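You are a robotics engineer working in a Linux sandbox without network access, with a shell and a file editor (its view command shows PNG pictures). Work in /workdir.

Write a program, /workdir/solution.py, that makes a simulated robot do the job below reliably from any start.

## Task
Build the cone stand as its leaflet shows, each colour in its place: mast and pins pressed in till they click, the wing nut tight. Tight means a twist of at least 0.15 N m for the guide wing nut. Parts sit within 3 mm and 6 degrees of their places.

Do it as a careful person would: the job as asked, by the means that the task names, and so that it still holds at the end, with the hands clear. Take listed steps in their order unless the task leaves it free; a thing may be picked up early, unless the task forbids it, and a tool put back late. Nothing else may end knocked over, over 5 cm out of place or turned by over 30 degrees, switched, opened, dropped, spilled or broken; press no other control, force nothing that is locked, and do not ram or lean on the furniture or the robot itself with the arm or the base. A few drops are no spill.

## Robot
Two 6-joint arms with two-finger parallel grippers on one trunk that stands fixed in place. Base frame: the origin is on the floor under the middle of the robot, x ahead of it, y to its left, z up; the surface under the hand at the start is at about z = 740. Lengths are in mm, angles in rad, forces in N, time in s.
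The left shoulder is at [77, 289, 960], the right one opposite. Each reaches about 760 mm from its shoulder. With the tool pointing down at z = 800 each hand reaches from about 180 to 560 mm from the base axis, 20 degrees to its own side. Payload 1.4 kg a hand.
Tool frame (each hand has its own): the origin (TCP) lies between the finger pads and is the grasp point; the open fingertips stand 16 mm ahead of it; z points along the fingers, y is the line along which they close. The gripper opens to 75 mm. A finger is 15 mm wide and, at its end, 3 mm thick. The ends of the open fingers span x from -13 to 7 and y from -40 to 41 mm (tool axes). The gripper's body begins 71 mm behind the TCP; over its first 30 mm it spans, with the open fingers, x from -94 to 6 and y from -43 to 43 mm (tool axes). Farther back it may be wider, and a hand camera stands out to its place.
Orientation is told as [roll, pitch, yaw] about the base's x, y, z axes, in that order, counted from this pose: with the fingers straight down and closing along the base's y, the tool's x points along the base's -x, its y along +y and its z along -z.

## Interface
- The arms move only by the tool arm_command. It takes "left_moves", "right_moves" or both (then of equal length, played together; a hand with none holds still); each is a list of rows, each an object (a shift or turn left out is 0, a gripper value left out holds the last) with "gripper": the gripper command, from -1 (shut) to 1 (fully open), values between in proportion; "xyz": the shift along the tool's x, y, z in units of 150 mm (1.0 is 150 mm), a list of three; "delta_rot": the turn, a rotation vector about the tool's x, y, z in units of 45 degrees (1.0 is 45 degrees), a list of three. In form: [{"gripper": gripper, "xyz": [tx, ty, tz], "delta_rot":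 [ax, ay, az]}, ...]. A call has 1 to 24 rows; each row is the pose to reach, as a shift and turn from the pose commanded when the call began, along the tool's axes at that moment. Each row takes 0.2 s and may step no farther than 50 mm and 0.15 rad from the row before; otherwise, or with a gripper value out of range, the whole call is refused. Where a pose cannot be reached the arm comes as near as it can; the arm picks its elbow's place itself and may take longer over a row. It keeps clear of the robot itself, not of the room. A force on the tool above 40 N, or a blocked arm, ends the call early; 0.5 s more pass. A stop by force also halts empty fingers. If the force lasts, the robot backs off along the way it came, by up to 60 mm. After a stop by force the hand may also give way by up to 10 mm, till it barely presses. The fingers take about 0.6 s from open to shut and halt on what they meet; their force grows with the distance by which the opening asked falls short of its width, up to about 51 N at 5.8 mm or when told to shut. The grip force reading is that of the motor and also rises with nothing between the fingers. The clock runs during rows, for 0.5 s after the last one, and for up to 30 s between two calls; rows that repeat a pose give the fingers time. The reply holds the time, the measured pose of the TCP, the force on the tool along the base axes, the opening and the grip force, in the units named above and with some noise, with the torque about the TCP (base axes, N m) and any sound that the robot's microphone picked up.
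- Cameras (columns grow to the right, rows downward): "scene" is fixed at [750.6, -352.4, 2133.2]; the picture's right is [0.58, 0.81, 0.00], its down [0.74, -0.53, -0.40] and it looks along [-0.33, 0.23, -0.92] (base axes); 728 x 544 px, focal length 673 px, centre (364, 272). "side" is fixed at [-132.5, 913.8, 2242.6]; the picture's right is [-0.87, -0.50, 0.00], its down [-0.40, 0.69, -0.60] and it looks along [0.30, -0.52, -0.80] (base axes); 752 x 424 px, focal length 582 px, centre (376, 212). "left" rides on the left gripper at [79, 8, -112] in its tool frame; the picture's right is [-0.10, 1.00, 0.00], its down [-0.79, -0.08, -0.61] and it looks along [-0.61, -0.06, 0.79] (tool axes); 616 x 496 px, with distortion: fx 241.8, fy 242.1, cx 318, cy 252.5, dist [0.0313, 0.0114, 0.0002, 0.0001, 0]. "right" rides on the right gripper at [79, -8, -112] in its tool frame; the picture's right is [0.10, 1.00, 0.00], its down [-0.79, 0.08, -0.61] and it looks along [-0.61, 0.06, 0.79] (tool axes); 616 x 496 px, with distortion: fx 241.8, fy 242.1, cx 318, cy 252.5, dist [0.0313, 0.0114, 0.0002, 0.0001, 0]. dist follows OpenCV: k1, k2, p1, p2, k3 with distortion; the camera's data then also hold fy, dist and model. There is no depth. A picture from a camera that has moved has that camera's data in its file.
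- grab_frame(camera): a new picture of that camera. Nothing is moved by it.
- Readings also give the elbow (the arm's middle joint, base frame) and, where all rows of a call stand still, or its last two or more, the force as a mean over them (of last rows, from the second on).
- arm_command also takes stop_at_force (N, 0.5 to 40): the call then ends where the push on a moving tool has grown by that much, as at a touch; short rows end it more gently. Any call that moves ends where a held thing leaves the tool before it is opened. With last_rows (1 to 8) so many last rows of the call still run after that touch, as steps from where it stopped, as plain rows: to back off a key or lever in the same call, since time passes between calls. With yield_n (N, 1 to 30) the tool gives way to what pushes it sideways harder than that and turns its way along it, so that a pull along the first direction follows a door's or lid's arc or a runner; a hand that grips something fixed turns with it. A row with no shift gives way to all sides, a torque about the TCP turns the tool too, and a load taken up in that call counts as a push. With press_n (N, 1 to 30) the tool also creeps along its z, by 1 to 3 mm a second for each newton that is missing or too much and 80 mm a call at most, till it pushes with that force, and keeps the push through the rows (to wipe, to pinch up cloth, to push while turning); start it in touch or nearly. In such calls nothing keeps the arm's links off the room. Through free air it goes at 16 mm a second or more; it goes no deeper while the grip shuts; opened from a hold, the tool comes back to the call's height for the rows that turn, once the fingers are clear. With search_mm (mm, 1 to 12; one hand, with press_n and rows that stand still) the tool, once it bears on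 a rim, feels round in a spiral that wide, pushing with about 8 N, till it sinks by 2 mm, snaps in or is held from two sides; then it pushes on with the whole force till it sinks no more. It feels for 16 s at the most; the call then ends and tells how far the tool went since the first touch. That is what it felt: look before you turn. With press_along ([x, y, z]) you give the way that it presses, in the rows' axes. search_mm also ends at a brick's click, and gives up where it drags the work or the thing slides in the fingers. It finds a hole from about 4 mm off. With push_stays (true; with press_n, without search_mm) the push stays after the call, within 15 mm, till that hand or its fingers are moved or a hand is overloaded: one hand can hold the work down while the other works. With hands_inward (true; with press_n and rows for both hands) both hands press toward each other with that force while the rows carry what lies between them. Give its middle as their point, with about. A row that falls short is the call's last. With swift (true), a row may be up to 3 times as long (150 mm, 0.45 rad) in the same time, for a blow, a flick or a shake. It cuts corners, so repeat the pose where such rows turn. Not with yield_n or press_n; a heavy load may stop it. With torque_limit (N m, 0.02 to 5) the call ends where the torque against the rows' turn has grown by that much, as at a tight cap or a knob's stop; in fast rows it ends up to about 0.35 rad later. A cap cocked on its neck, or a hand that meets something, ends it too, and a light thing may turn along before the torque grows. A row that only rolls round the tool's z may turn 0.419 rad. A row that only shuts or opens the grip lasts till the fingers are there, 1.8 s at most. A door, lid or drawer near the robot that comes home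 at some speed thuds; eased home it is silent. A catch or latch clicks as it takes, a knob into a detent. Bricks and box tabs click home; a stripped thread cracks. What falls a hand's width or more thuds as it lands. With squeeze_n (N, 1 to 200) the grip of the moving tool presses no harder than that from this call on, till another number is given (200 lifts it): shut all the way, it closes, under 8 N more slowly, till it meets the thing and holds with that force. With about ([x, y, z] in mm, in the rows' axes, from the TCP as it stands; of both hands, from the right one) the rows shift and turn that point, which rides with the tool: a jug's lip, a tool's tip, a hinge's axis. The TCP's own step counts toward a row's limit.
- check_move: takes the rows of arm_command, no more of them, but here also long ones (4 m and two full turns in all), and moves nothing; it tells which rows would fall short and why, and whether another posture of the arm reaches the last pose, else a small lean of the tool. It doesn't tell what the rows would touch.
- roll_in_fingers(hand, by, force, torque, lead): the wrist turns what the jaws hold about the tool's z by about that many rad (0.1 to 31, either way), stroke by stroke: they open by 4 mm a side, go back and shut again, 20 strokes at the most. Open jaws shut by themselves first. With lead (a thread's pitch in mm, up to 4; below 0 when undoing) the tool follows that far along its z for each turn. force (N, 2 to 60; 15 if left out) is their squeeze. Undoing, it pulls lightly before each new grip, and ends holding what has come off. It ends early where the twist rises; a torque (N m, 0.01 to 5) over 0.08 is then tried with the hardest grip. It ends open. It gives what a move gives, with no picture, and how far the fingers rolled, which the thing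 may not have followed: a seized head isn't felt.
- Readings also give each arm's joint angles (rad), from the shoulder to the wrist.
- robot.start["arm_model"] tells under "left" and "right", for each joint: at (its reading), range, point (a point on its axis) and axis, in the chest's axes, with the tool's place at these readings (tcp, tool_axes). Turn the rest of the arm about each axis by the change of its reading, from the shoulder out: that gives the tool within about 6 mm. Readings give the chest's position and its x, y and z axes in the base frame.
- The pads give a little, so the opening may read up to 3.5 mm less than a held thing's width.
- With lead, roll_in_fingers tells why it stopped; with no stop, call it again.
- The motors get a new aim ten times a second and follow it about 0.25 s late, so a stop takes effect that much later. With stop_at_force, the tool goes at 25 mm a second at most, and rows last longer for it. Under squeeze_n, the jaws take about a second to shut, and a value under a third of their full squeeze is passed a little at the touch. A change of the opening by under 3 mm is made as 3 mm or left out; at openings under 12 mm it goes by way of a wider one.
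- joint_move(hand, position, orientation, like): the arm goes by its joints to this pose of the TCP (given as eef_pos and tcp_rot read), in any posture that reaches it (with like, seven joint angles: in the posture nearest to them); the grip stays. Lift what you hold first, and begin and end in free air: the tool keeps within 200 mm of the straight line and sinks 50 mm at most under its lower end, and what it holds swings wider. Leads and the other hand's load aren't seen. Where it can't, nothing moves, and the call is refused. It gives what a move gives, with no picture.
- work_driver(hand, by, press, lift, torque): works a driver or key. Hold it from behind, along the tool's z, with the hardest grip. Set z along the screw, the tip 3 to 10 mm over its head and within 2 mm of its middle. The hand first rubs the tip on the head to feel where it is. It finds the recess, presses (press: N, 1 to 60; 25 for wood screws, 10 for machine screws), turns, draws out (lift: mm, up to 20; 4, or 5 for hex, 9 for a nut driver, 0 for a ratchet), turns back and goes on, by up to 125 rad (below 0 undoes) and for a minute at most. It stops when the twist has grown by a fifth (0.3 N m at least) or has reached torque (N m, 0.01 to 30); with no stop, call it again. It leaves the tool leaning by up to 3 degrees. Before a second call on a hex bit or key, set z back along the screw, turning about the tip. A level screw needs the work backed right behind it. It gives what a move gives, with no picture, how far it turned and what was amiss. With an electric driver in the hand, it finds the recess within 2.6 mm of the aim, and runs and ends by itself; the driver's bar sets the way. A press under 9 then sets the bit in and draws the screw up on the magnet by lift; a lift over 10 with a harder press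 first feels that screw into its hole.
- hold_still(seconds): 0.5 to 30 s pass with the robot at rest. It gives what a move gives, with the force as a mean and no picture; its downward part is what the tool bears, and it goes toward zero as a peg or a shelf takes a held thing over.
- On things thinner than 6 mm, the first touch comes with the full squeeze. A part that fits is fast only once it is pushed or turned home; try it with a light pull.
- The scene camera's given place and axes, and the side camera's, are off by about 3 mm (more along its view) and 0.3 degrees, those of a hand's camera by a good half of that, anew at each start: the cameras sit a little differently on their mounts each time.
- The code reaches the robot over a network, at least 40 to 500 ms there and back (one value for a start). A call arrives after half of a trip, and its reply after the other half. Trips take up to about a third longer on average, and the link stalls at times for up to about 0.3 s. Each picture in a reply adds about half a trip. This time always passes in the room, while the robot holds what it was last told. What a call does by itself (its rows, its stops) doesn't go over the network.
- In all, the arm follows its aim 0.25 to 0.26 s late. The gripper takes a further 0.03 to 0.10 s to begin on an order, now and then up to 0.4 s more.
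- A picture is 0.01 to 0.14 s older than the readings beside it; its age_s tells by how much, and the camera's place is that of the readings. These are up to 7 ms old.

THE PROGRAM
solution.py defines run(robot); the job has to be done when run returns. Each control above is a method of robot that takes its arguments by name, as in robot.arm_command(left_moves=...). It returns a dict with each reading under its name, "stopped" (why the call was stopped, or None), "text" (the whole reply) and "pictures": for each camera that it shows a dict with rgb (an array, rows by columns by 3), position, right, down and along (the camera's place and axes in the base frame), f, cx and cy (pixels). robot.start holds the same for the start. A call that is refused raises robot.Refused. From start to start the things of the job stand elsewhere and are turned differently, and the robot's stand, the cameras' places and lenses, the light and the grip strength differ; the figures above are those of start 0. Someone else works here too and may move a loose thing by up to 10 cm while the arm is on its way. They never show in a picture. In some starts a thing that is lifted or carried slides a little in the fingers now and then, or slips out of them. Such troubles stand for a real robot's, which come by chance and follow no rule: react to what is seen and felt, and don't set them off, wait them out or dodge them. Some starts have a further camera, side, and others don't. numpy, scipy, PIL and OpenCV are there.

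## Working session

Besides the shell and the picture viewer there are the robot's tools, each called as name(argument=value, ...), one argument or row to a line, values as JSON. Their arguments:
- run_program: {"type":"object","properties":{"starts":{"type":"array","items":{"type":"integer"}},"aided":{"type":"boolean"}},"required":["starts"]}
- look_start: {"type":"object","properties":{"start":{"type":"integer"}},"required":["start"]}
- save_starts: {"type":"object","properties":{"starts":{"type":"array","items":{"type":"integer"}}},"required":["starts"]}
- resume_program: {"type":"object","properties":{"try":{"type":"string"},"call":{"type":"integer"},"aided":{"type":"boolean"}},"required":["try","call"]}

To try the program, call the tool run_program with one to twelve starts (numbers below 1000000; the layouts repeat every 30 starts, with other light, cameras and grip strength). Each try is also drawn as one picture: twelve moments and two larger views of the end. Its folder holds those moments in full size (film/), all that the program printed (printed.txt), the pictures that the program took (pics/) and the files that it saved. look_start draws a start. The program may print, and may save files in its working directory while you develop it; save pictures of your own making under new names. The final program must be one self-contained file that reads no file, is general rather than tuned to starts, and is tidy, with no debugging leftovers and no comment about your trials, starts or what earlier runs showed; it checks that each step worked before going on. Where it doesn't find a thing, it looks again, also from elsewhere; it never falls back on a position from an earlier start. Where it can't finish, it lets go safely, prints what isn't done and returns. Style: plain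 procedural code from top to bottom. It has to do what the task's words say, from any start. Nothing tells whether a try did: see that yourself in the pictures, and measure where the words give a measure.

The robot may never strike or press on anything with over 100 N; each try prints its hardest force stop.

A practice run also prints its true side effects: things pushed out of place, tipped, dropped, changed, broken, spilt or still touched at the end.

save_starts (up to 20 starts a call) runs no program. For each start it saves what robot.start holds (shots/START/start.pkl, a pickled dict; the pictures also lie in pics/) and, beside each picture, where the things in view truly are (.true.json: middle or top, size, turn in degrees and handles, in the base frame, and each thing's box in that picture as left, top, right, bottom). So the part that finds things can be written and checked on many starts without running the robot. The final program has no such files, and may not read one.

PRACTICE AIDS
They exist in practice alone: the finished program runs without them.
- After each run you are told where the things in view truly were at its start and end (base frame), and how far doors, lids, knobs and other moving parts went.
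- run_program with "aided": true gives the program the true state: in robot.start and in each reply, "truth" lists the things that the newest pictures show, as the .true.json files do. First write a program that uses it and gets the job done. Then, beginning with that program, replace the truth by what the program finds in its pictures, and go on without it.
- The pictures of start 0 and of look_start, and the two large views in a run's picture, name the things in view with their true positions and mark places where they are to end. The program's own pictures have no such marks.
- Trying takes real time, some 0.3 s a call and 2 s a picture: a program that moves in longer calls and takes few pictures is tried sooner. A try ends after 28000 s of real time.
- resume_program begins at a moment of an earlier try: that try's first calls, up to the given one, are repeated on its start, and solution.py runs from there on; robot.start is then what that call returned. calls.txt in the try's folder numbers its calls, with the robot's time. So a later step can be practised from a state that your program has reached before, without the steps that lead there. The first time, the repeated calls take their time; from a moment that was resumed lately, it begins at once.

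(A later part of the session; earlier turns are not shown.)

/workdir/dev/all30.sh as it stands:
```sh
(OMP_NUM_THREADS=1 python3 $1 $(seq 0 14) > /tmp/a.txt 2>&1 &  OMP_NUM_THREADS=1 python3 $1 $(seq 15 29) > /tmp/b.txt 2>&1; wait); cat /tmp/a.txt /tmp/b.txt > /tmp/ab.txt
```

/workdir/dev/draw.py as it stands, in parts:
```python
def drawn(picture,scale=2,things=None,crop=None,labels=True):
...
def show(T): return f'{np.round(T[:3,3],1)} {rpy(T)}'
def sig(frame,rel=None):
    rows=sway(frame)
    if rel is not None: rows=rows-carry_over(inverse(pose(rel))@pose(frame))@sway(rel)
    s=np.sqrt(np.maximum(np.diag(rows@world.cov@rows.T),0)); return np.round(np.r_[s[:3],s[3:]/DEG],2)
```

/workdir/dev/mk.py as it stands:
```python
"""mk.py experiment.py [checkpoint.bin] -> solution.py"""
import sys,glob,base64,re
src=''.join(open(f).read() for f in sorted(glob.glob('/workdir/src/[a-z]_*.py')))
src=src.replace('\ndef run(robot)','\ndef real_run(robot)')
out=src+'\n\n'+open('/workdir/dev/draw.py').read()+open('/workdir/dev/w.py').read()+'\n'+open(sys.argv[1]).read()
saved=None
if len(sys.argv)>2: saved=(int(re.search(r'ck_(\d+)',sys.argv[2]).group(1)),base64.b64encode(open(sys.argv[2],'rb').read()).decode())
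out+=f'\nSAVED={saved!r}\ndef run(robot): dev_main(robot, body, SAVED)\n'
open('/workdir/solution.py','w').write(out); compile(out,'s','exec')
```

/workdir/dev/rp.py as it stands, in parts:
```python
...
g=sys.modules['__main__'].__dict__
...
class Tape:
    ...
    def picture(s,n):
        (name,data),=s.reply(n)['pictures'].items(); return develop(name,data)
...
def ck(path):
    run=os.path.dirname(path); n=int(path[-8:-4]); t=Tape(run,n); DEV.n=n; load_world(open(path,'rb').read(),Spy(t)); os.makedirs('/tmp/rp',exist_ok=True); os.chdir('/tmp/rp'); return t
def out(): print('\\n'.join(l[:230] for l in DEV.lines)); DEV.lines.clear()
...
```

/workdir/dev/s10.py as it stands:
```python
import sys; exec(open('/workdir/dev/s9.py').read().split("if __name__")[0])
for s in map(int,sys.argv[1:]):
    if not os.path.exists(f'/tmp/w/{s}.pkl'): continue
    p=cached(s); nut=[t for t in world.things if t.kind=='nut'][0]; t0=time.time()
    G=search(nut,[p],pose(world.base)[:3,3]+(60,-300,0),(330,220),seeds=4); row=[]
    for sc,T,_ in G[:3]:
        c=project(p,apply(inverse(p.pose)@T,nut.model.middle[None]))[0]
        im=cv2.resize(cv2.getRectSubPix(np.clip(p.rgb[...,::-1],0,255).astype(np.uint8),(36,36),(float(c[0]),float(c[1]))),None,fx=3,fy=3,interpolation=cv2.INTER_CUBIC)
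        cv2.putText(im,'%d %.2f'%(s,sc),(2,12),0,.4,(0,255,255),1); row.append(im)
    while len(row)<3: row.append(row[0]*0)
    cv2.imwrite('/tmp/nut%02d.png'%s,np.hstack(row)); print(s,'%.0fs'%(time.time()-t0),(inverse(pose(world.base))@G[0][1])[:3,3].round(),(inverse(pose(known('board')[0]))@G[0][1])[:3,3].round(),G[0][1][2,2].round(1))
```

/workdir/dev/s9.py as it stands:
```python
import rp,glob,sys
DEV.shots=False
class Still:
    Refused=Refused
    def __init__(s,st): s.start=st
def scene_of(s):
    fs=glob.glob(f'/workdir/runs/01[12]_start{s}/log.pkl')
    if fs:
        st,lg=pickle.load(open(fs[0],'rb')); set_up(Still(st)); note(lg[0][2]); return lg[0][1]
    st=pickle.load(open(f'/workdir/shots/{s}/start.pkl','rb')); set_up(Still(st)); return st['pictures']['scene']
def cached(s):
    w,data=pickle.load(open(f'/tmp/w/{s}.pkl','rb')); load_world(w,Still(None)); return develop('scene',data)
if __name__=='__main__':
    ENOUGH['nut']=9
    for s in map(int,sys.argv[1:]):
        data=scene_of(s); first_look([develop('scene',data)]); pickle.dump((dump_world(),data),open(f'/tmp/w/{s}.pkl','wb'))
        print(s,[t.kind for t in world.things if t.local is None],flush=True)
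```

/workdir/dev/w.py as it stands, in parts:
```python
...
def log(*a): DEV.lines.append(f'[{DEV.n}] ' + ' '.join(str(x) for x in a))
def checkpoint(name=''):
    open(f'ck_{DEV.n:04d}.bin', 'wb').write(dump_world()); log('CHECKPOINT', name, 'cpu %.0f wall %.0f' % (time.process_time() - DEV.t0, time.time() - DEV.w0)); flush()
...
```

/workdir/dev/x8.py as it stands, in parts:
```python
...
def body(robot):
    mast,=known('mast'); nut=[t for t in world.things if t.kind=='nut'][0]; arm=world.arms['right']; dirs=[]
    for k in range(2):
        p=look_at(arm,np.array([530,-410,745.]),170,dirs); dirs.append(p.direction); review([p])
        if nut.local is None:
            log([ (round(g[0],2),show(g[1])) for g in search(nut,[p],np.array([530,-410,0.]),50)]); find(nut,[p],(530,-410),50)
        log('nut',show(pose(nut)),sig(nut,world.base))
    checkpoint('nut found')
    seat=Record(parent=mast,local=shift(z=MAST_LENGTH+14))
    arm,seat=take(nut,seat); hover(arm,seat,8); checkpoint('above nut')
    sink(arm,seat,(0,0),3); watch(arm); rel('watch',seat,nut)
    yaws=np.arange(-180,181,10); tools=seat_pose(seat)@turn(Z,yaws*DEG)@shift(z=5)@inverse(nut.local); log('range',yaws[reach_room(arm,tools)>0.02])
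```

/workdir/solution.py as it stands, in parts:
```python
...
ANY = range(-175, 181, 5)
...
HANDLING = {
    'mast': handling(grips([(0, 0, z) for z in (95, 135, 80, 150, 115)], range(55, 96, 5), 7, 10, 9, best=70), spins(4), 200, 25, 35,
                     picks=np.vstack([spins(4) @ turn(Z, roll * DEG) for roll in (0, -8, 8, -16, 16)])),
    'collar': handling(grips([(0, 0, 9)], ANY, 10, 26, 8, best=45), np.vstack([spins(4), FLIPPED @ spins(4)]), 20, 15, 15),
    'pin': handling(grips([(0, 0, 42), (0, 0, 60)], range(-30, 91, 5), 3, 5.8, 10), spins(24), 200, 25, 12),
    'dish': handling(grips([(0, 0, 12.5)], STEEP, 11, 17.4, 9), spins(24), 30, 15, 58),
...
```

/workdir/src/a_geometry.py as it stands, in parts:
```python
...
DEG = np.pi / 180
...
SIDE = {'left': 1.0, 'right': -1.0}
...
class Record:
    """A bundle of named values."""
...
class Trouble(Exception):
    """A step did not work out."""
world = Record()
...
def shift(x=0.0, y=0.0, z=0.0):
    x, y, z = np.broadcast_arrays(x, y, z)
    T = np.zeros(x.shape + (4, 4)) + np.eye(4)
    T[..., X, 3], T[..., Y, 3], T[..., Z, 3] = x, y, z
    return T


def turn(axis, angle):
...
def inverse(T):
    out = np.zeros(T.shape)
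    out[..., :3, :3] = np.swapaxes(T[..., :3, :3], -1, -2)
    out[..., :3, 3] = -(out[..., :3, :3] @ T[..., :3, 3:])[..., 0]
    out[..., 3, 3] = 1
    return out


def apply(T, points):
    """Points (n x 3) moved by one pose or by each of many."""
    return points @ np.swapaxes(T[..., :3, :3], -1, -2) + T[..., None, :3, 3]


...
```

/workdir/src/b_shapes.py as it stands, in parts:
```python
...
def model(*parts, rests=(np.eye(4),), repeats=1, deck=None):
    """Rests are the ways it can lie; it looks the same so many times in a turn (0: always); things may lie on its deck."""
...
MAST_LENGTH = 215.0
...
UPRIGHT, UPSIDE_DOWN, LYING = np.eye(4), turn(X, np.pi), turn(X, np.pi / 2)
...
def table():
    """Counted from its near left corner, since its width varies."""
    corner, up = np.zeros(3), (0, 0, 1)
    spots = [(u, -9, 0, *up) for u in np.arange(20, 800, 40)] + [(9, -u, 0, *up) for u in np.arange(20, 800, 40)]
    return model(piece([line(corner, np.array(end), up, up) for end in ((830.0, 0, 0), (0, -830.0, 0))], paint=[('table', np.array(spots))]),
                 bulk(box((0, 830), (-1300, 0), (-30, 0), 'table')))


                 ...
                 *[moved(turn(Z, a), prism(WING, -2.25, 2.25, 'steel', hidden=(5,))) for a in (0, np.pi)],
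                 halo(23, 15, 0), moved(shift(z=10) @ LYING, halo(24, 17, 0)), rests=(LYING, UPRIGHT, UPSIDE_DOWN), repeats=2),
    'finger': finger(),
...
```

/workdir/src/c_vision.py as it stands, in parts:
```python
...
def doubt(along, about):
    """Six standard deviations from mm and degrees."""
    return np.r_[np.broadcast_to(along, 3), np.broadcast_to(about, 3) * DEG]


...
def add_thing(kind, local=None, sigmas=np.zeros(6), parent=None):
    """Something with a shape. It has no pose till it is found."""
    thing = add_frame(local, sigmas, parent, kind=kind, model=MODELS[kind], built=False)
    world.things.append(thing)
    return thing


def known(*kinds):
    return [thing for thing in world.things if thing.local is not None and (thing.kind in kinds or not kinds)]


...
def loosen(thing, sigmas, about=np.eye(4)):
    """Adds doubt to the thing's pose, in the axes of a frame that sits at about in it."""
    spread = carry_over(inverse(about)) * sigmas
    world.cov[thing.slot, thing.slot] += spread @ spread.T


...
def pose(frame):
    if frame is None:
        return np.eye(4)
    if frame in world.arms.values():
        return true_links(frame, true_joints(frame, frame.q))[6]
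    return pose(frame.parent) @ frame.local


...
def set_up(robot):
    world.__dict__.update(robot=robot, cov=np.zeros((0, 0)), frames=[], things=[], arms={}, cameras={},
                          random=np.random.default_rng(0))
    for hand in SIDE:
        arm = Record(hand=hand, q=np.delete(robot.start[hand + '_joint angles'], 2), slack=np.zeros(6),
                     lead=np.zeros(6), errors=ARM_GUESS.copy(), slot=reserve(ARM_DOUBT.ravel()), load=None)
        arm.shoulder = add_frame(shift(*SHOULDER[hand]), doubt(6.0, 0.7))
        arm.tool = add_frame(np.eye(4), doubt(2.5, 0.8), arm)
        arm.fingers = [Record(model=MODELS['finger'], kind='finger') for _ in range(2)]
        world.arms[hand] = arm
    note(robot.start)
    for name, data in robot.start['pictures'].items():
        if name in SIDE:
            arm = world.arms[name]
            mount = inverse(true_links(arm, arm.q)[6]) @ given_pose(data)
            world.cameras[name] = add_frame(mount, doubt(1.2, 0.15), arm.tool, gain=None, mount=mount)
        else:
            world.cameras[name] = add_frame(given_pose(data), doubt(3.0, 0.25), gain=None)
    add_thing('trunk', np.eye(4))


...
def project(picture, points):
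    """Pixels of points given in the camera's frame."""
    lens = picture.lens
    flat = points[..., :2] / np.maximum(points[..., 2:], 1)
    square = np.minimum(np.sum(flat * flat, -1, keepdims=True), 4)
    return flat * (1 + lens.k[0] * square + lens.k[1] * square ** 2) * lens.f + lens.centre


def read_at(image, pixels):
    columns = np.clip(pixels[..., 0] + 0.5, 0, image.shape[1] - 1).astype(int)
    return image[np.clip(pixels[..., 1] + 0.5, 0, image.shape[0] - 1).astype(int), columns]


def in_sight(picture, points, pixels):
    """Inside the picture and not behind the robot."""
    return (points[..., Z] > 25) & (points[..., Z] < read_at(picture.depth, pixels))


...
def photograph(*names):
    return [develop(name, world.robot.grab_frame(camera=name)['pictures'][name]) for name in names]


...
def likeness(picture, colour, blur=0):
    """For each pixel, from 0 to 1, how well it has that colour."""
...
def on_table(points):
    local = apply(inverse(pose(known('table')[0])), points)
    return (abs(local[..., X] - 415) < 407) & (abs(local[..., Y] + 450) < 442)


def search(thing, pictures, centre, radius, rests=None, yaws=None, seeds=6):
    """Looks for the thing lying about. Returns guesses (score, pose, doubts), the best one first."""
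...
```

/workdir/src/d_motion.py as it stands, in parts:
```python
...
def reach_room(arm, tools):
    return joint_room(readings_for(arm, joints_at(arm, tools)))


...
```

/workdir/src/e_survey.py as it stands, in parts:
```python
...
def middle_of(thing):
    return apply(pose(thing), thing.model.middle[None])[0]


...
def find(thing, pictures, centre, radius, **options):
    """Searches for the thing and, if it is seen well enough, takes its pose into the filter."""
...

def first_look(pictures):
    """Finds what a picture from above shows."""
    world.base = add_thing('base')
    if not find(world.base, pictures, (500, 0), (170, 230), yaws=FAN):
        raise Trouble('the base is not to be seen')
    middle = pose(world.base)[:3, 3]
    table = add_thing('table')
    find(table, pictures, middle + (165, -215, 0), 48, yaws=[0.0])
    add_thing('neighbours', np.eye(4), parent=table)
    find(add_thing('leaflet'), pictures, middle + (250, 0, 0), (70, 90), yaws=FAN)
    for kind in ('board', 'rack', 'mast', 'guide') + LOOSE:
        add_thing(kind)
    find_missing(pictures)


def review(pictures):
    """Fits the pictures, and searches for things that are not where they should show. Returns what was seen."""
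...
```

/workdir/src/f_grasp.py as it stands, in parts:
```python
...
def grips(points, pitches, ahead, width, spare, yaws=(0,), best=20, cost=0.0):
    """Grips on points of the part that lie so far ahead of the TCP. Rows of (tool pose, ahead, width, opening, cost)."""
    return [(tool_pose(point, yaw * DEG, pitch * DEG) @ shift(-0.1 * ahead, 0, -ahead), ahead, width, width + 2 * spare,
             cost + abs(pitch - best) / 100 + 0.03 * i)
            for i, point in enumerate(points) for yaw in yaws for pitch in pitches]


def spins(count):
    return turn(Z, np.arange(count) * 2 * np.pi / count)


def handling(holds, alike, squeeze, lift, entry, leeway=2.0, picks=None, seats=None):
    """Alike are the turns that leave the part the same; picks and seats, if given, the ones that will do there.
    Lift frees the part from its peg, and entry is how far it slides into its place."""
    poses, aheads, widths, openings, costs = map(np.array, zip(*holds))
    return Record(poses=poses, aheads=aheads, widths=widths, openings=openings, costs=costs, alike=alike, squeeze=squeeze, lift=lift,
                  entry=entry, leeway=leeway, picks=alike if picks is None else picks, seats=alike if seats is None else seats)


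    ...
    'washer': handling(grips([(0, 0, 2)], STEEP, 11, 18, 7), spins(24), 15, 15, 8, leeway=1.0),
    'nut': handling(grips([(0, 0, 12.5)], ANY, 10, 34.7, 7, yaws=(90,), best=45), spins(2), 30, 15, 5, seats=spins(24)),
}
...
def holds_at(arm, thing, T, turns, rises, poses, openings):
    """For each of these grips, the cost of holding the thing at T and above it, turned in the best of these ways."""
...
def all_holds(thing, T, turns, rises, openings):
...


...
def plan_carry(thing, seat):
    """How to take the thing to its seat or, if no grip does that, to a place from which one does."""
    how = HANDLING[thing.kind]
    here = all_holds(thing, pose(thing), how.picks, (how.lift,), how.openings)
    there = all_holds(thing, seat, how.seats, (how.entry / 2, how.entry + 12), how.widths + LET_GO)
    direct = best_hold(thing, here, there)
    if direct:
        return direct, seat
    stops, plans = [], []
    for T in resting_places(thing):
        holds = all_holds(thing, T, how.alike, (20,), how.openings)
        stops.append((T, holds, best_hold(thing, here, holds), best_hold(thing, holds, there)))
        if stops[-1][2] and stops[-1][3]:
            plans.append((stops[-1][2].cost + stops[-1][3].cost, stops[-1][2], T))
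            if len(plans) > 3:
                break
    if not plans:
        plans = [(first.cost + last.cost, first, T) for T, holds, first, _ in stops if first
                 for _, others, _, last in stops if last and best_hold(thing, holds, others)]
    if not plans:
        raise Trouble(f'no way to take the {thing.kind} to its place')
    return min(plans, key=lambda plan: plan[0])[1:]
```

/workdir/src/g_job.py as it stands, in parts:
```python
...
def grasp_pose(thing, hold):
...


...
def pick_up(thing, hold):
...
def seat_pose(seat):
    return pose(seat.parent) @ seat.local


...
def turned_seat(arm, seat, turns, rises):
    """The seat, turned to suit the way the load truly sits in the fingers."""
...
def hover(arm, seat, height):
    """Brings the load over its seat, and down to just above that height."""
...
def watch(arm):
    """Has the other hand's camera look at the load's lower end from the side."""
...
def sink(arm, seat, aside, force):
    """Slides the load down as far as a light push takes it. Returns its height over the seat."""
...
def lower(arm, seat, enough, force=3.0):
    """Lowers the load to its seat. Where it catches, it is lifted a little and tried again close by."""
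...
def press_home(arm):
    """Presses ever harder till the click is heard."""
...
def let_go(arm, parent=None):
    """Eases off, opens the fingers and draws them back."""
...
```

View /tmp/m.jpg

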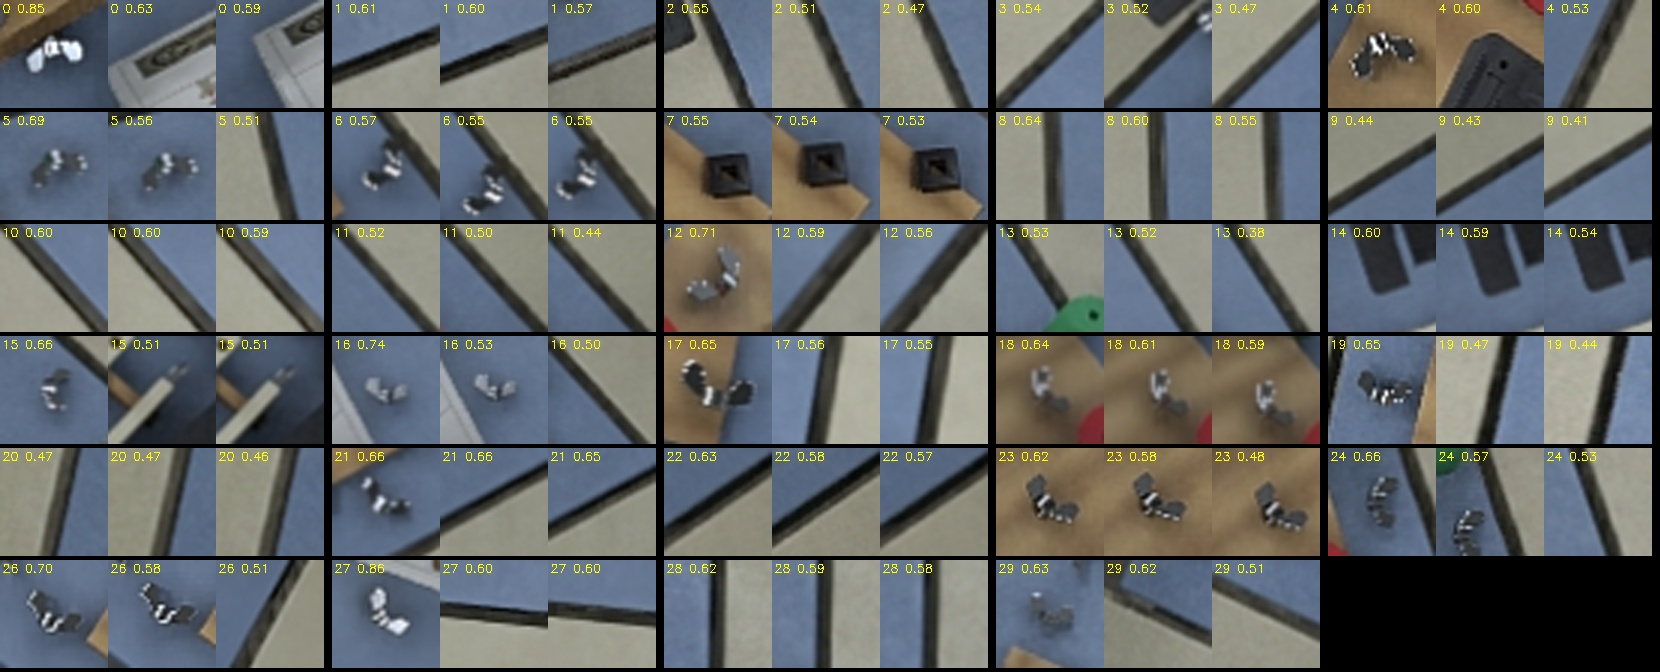

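```bash
cd /workdir; cat > /tmp/e.py <<'E'
import sys; sys.path.insert(0,'/workdir/dev'); from sub import sub
sub('c',"""    return (abs(local[..., X] - 415) < 407) & (abs(local[..., Y] + 450) < 442)""","""    return (abs(local[..., X] - 415) < 407) & (local[..., Y] < -8) & (local[..., Y] > 12 - world.table_width)""",
"random=np.random.default_rng(0))","random=np.random.default_rng(0), table_width=900)")
sub('e',"def first_look(",'''def measure_table(table, picture):
    """Follows the table's colour to its right edge."""
    x, y = np.meshgrid(np.arange(20, 800, 10), np.arange(-700, -1100, -2))
    points = apply(inverse(picture.pose) @ pose(table), np.stack([x, y, 0 * x], -1))
    pixels = project(picture, points)
    votes = in_sight(picture, points, pixels) * (read_at(likeness(picture, 'table') + likeness(picture, 'wood'), pixels) - 0.45)
    world.table_width = -y[np.argmax(np.cumsum(votes.sum(1))), 0]


def first_look(''',"    add_thing('neighbours', np","    measure_table(table, pictures[0])\n    add_thing('neighbours', np")
sub('/workdir/dev/s10.py',"t0=time.time()\n","t0=time.time(); measure_table(known('table')[0],p)\n","print(s,","print(s,world.table_width,")
E
python3 /tmp/e.py; rm -f /tmp/nut*.png; sh dev/all30.sh dev/s10.py; cut -d' ' -f1,2 /tmp/ab.txt | tr '\n' ','; cat > /tmp/mm.py <<'E'
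import cv2,glob,numpy as np
ims=[cv2.copyMakeBorder(cv2.imread(f),0,4,0,8,0) for f in sorted(glob.glob('/tmp/nut*.png'))]
while len(ims)%5: ims.append(ims[0]*0)
cv2.imwrite('/tmp/m.jpg',np.vstack([np.hstack(ims[i:i+5]) for i in range(0,len(ims),5)]))
E
python3 /tmp/mm.py
```

```text
0 876,1 876,2 876,3 880,4 878,5 878,6 878,7 876,8 878,9 878,10 876,11 880,12 880,13 876,14 880,15 880,16 876,17 878,18 882,19 878,20 876,21 882,22 882,23 878,24 878,26 874,27 880,28 878,29 874,
```

View /tmp/m.jpg

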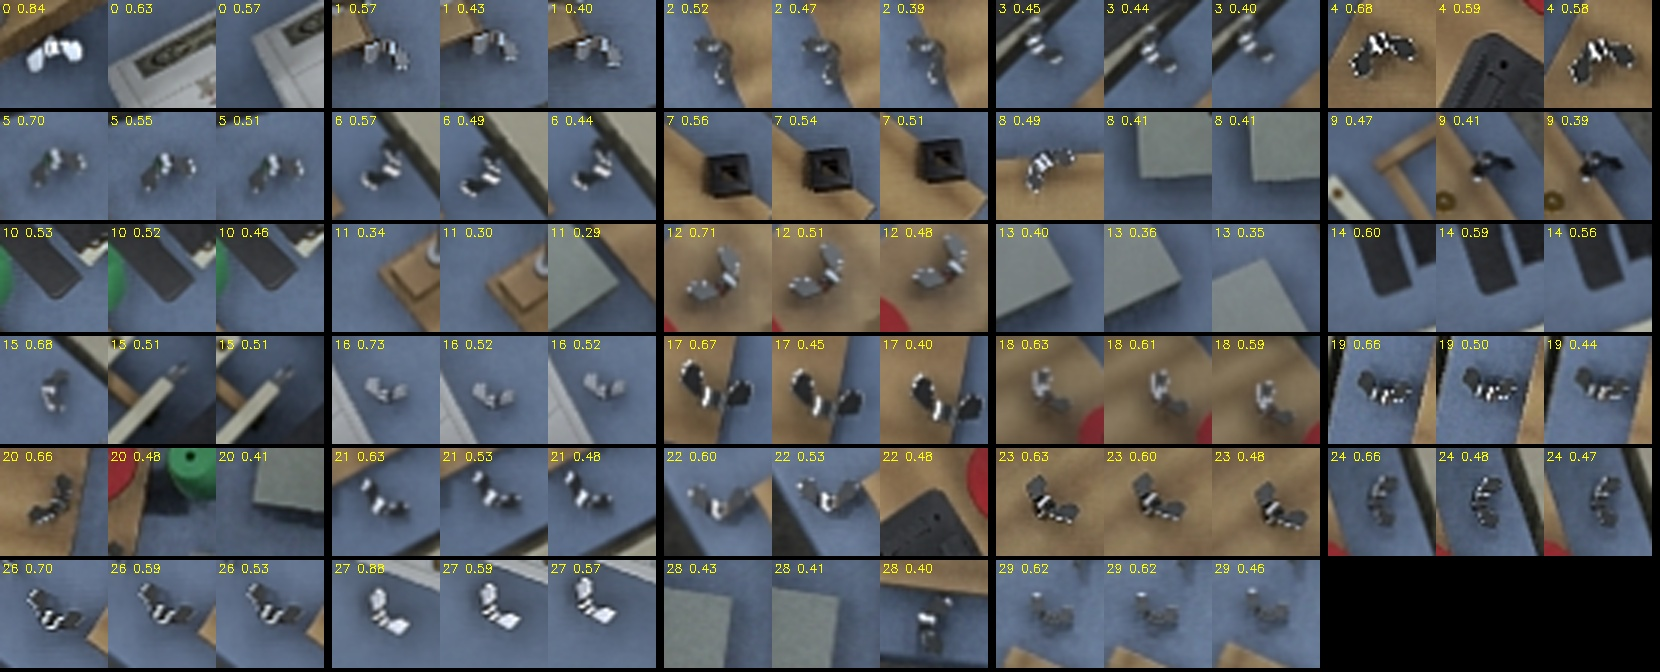

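```bash
cd /workdir; cat > /tmp/e.py <<'E'
import sys; sys.path.insert(0,'/workdir/dev'); from sub import sub
def cut(p,a,b,new):
    s=open(p).read(); i=s.index(a); j=s.index(b,i) if b else len(s); open(p,'w').write(s[:i]+new+s[j:])
sub('c',"""(local[..., Y] < -8) & (local[..., Y] > 12 - world.table_width)""","""(abs(local[..., Y] + 437) < 429)""",
", table_width=900)",")")
cut('/workdir/src/e_survey.py','def measure_table','def first_look','')
sub('e',"    measure_table(table, pictures[0])\n","")
sub('b','"""Counted from its near left corner, since its width varies."""','"""Counted from its near left corner."""')
sub('/workdir/dev/s10.py',"; measure_table(known('table')[0],p)","","world.table_width,","")
E
python3 /tmp/e.py; cat > dev/t.py <<'E'
import rp
t=ck('runs/023_start0/ck_0112.bin'); p=t.picture(112)
nut=[t for t in world.things if t.kind=='nut'][0]
for c,r in (((507,-397,0),45),((560,-400,0),25),((490,-470,0),40)):
    t0=time.time(); print([ (round(g[0],2),show(g[1])) for g in search(nut,[p],np.array(c),r)[:3]],time.time()-t0)
print(find(nut,[p],(507,-397,0),45),show(pose(nut)),sig(nut,world.base)); out()
cv2.imwrite('/tmp/m.jpg',drawn(p,4)[:500,900:1700])
E
OMP_NUM_THREADS=1 python3 dev/t.py
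```

```text
[(np.float64(0.55), '[ 501.2 -395.5  747. ] [82.8  2.4 69.3]'), (np.float64(0.44), '[ 507.3 -400.1  742.1] [11.5 14.6 66.7]'), (np.float64(0.43), '[ 501.8 -395.4  760. ] [174.4   6.5  94.3]')] 0.865013837814331
[(np.float64(0.2), '[ 572.5 -394.6  747.1] [  88.    -0.6 -173.4]'), (np.float64(0.19), '[ 566.9 -382.2  740.2] [ 1.4 -0.2  3.2]'), (np.float64(0.18), '[ 580.9 -384.2  740.6] [-5.   0.  11.8]')] 0.5337622165679932
[(np.float64(0.2), '[ 483.3 -509.9  758.8] [176.7  -2.5  62.6]'), (np.float64(0.19), '[ 485.9 -441.9  759.5] [170.6   4.   83.4]'), (np.float64(0.18), '[ 489.8 -431.6  741. ] [ -8.3   3.5 105.4]')] 0.7293198108673096
True [ 501.2 -395.8  749.2] [113.7  -4.4  68.5] [0.39 1.2  0.77 1.44 0.96 1.55]
[112]   fit right nut:0.68/134
```

View /tmp/m.jpg

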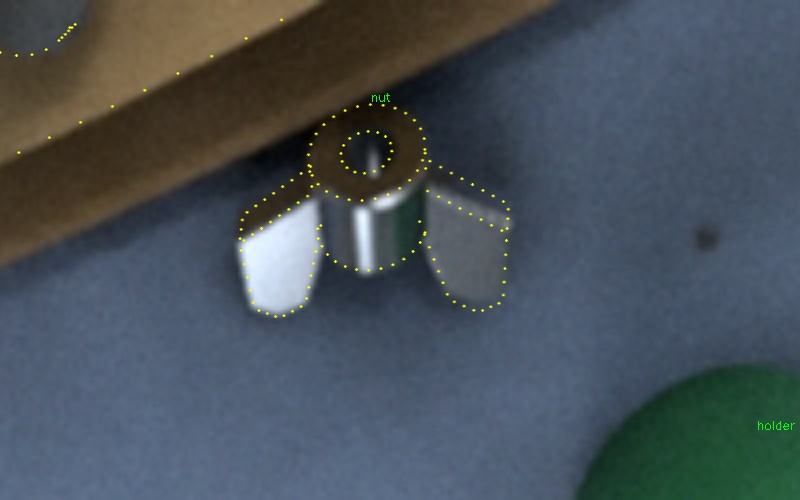

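```bash
cd /workdir; python3 - <<'E'
import sys; sys.path.insert(0,'/workdir/dev'); from sub import sub
sub('b',"rests=(LYING, UPRIGHT, UPSIDE_DOWN), repeats=2)","rests=(LYING, UPRIGHT, turn(X, 115 * DEG), UPSIDE_DOWN), repeats=2)")
sub('/workdir/dev/x8.py',"np.array([530,-410,745.])","np.array([507,-397,745.])","np.array([530,-410,0.]),50)","np.array([507,-397,0.]),45)","(530,-410),50","(507,-397),45")
E
python3 dev/mk.py dev/x8.py runs/022_start0/ck_0109.bin && echo OK
```

```text
OK
```

resume_program(
  try="022_start0",
  call=109,
)

```text
start 0: the program ran to its end; ended at 249 s after 5 calls; force stops 0; side effects: none; picture: runs/024_start0/film.png
truly, at the start (base frame, mm): stand base middle [431.0, -78.0, 762.0], turned -87.0 degrees; cone dish middle [235.0, 117.0, 748.0], turned 106.0 degrees; felt pad middle [313.0, -329.0, 760.0], turned 175.0 degrees; cone holder middle [568.0, -363.0, 765.0], turned -36.0 degrees; topstitch cone middle [370.0, 242.0, 798.0], turned -61.0 degrees; cone dish middle [352.0, 139.0, 748.0], turned -178.0 degrees; felt pad middle [307.0, -401.0, 760.0], turned 175.0 degrees; cone holder middle [205.0, -298.0, 773.0], turned -157.0 degrees; topstitch cone middle [570.0, 265.0, 798.0], turned -121.0 degrees; cone dish middle [471.0, 130.0, 748.0], turned 180.0 degrees; felt pad middle [300.0, -472.0, 760.0], turned 175.0 degrees; cone holder middle [201.0, -472.0, 773.0], turned 108.0 degrees; topstitch cone middle [231.0, 228.0, 798.0], turned 128.0 degrees; mast collar middle [264.0, -235.0, 747.0], turned -93.0 degrees; thread guide middle [289.0, -95.0, 758.0], turned -90.0 degrees; brass washer middle [227.0, -393.0, 758.0], turned 175.0 degrees
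truly, at the end (base frame, mm): stand base middle [431.0, -78.0, 762.0], turned -87.0 degrees; cone dish middle [235.0, 117.0, 748.0], turned 106.0 degrees; felt pad middle [313.0, -329.0, 760.0], turned 175.0 degrees; cone holder middle [568.0, -363.0, 765.0], turned -36.0 degrees; topstitch cone middle [370.0, 242.0, 798.0], turned -61.0 degrees; cone dish middle [352.0, 139.0, 748.0], turned -178.0 degrees; felt pad middle [307.0, -401.0, 760.0], turned 175.0 degrees; cone holder middle [205.0, -298.0, 773.0], turned -157.0 degrees; topstitch cone middle [570.0, 265.0, 798.0], turned -121.0 degrees; cone dish middle [471.0, 130.0, 748.0], turned 180.0 degrees; felt pad middle [300.0, -472.0, 760.0], turned 175.0 degrees; cone holder middle [201.0, -472.0, 773.0], turned 108.0 degrees; topstitch cone middle [231.0, 228.0, 798.0], turned 128.0 degrees; mast collar middle [264.0, -235.0, 747.0], turned -93.0 degrees; thread guide middle [440.0, -77.0, 970.0], turned -87.0 degrees; brass washer middle [475.0, -76.0, 981.0], turned -87.0 degrees
aceback (most recent call last):
  File "solution.py", line 1840, in dev_main
    body(spy)
    ~~~~^^^^^
  File "solution.py", line 1871, in body
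    arm,seat=take(nut,seat); hover(arm,seat,8); checkpoint('above nut')
             ~~~~^^^^^^^^^^
  File "solution.py", line 1852, in take
    hold,T=plan_carry(thing,seat_pose(seat)); log('PLAN',thing.kind,hold.arm.hand,hold.grip,'%.1f'%hold.cost,show(grasp_pose(thing,hold)),'direct' if np.allclose(T,seat_pose(seat)) else 'REGRASP')
           ~~~~~~~~~~^^^^^^^^^^^^^^^^^^^^^^^
  File "solution.py", line 1602, in plan_carry
    raise Trouble(f'no way to take the {thing.kind} to its place')
<run_path>.Trouble: no way to take the nut to its place
```

```bash
cd /workdir; cut -c1-400 runs/024_start0/log.txt | head -14; cat > dev/t.py <<'E'
import rp
t=ck('runs/024_start0/ck_0114.bin'); p=t.picture(114)
nut=known('nut')[0]; mast=known('mast')[0]; how=HANDLING['nut']; seat=pose(mast)@shift(z=229)
here=all_holds(nut,pose(nut),how.picks,(how.lift,),how.openings); there=all_holds(nut,seat,how.seats,(3,17),how.widths+8)
A=np.array(ANY)
for h in SIDE: print(h,'here',A[np.isfinite(here[h].costs)],'there',A[np.isfinite(there[h].costs)])
c=project(p,apply(inverse(p.pose)@pose(nut),nut.model.middle[None]))[0]*4
cv2.imwrite('/tmp/m.jpg',drawn(p,4)[max(int(c[1])-250,0):int(c[1])+250,int(c[0])-350:int(c[0])+350])
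E
OMP_NUM_THREADS=1 python3 dev/t.py
```

```text
[110]     r 20  t 240.6 [529.6, -449.3, 841.4] F [6.4, -2.3, 0.1] M [-0.02, 0.07, 0.04] w 26.3 0.0
[111]   fit right hold:0.53/107
[111] [(np.float64(0.75), '[ 500.5 -397.2  747.1] [88.7 -3.  70.3]'), (np.float64(0.66), '[ 497.2 -394.7  747.1] [84.8  3.  57.9]'), (np.float64(0.56), '[ 503.3 -398.1  759.1] [178.9   2.6  89.1]'), (np.float64(0.44), '[ 500.2 -388.7  747.2] [ 90.6   1.5 131. ]'), (np.float64(0.44), '[ 502.4 -406.3  758.7] [179.2   1.  120.7]'), (np.float64(0.42), '[ 514.3 -400.9  747.7] [ 94.3   0.2 -99. ]')]
[111]   fit right nut:0.74/94
[111] nut [ 499.8 -397.4  747.2] [110.8  -3.8  70.4] [0.45 1.57 0.88 2.18 1.16 2.44]
[112]     r 11  t 245.9 [509.2, -414.5, 854.4] F [5.4, -1.4, 1.2] M [-0.03, 0.07, -0.02] w 26.3 0.0
[113]     r 10  t 248.6 [507.0, -391.2, 855.7] F [4.3, -2.6, -0.4] M [0.0, 0.07, -0.04] w 26.3 0.1
[114]   fit right wash:0.73/12
[114] nut [ 500.6 -397.9  747.7] [109.7  -0.9  70.5] [0.35 0.6  0.54 1.42 0.91 1.48]
[114] CHECKPOINT nut found cpu 2 wall 27
[114] Traceback (most recent call last):
  File "solution.py", line 1840, in dev_main
    body(spy)
    ~~~~^^^^^
left here [] there [-65 -60 -55 -50  40  45  50  55  60  65  70  75  80  85  90  95 100]
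right here [] there [-80 -75 -70 -65 -60 -55 -50 -45 -40 -35 -30 -25 -20  20  25  30  35  40  45  50  55  60  65  70  75  80  85  90  95]
```

View /tmp/m.jpg

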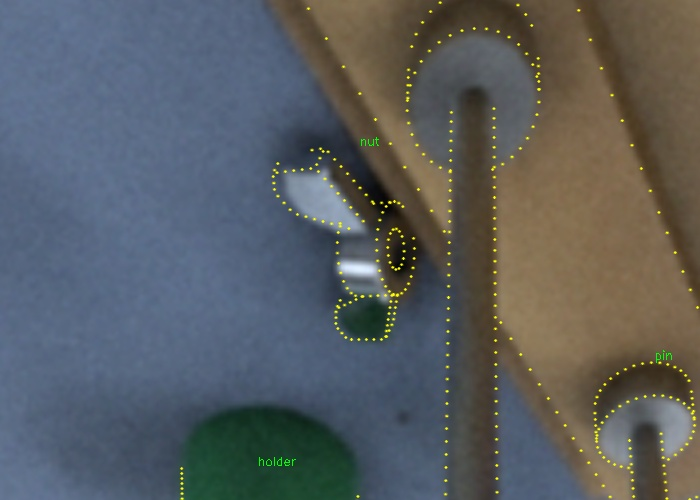

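```bash
cd /workdir; cat > dev/t.py <<'E'
import rp
t=ck('runs/024_start0/ck_0114.bin')
nut=known('nut')[0]; mast=known('mast')[0]; A=np.array(ANY); print(show(inverse(pose(known('board')[0]))@pose(nut)))
for nopins in (0,1):
  if nopins:
    for t in known('pin','holder','pad'): t.local=None
  for z,ahead,spare in ((12.5,10,7),(11,12,7),(11,12,3),(10,13,3),(10,13,2),(10,14,5),(12,14,3)):
    how=handling(grips([(0,0,z)],ANY,ahead,34.7,spare,yaws=(90,)),spins(2),30,15,5)
    print(z,ahead,spare,[A[np.isfinite(holds_at(a,nut,pose(nut),how.picks,(15,),how.poses,how.openings).costs)] for a in world.arms.values()])
E
OMP_NUM_THREADS=1 python3 dev/t.py
```

```text
[164.4  24.8   7.9] [109.7  -0.9  76.3]
12.5 10 7 [array([], dtype=int64), array([], dtype=int64)]
11 12 7 [array([], dtype=int64), array([], dtype=int64)]
11 12 3 [array([], dtype=int64), array([], dtype=int64)]
10 13 3 [array([], dtype=int64), array([115])]
10 13 2 [array([], dtype=int64), array([105, 110, 115])]
10 14 5 [array([], dtype=int64), array([115])]
12 14 3 [array([], dtype=int64), array([110, 115])]
12.5 10 7 [array([], dtype=int64), array([], dtype=int64)]
11 12 7 [array([], dtype=int64), array([], dtype=int64)]
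11 12 3 [array([], dtype=int64), array([], dtype=int64)]
10 13 3 [array([], dtype=int64), array([105, 110, 115, 120, 125])]
10 13 2 [array([], dtype=int64), array([105, 110, 115, 120, 125, 130])]
10 14 5 [array([], dtype=int64), array([105, 110, 115, 120, 125, 130, 135, 140, 145])]
12 14 3 [array([], dtype=int64), array([105, 110, 115, 120, 125, 130, 135])]
```

```bash
cd /workdir; cat > /tmp/e.py <<'E'
import sys; sys.path.insert(0,'/workdir/dev'); from sub import sub
def cut(p,a,b,new):
    s=open(p).read(); i=s.index(a); j=s.index(b,i) if b else len(s); open(p,'w').write(s[:i]+new+s[j:])
sub('f',"handling(grips([(0, 0, 12.5)], ANY, 10, 34.7, 7, yaws=(90,), best=45), spins(2), 30, 15, 5, seats=spins(24)),",
"""handling([grip for ahead, spare, cost in ((10, 6, 0), (12.5, 6, 0.3), (13.5, 3, 0.6))
                     for grip in grips([(0, 0, 11)], range(-90, 161, 10), ahead, 34.7, spare, (90,), 30, cost)],
                    spins(2), 30, 15, 5, seats=spins(24)),""",
"        return direct, seat\n","        return direct, None\n")
s=open('/workdir/src/g_job.py').read()
s+='''

def set_down(arm, T):
    """Lays the load on the table and looks how it has come to rest."""
    thing = arm.load
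    place = turned_seat(arm, Record(parent=None, local=T), HANDLING[thing.kind].alike, (20,))
    hover(arm, place, 2)
    sink(arm, place, (0, 0), 2)
    let_go(arm)
    if not find(thing, photograph(arm.hand), middle_of(thing), 25):
        thing.local = None


def take(thing, seat):
    """Gets the thing into a hand that can bring it to its seat, by way of the table if need be."""
    for _ in range(4):
        hold, stop = plan_carry(thing, seat_pose(seat))
        log('PLAN', thing.kind, hold.arm.hand, hold.grip, '%.1f' % hold.cost, show(grasp_pose(thing, hold)), 'direct' if stop is None else show(stop))
        pick_up(thing, hold)
        if stop is None:
            return hold.arm
        set_down(hold.arm, stop)
        log('lies', show(pose(thing)))
    raise Trouble(f'no good grip on the {thing.kind}')
'''
open('/workdir/src/g_job.py','w').write(s)
E
python3 /tmp/e.py; cat > dev/lib2.py <<'E'
def rel(name,seat,thing): log(name,'rel',show(inverse(seat_pose(seat))@pose(thing)),sig(thing,seat.parent))
def get(thing,seat):
    how=HANDLING[thing.kind]; arm=take(thing,seat); return arm,turned_seat(arm,seat,how.seats,(how.entry/2,how.entry+12))
def do(thing,seat,enough=3):
    arm,seat=get(thing,seat); hover(arm,seat,HANDLING[thing.kind].entry); checkpoint('above '+thing.kind)
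    lower(arm,seat,enough)
    if thing.kind in('mast','pin'): log('CLICK',press_home(arm))
    let_go(arm,seat.parent); rel('left',seat,thing); loosen(thing,doubt((1,1,2),1)); review(photograph(arm.hand)); rel('seen',seat,thing); checkpoint(thing.kind)
E
cat dev/lib2.py > dev/x8.py; cat >> dev/x8.py <<'E'
def body(robot):
    mast,=known('mast'); nut,=known('nut')
    seat=Record(parent=mast,local=shift(z=MAST_LENGTH+14))
    arm,seat=get(nut,seat); hover(arm,seat,8); checkpoint('above nut')
    sink(arm,seat,(0,0),3); watch(arm); rel('watch',seat,nut)
    yaws=np.arange(-180,181,10); tools=seat_pose(seat)@turn(Z,yaws*DEG)@shift(z=5)@inverse(nut.local); log('range',yaws[reach_room(arm,tools)>0.02])
E
python3 dev/mk.py dev/x8.py runs/024_start0/ck_0114.bin && echo OK; cat > dev/t.py <<'E'
import rp
t=ck('runs/024_start0/ck_0114.bin')
nut=known('nut')[0]; mast=known('mast')[0]
for i in range(3):
    t0=time.time(); hold,T=plan_carry(nut,pose(mast)@shift(z=229)); print(hold.arm.hand,hold.grip,hold.cost,show(grasp_pose(nut,hold)),None if T is None else show(T),time.time()-t0)
    if T is None: break
    nut.local=T
E
OMP_NUM_THREADS=1 python3 dev/t.py
```

```text
OK
right 72 3.185415407988863 [ 511.5 -402.   757.5] [179.1   0.3 160.5] [310.   30.8 747.1] [ 90.   0. 180.] 2.9690499305725098
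right 18 1.504162594506218 [310.   42.8 757.1] [-180.    0.  -90.] None 0.3503999710083008
```

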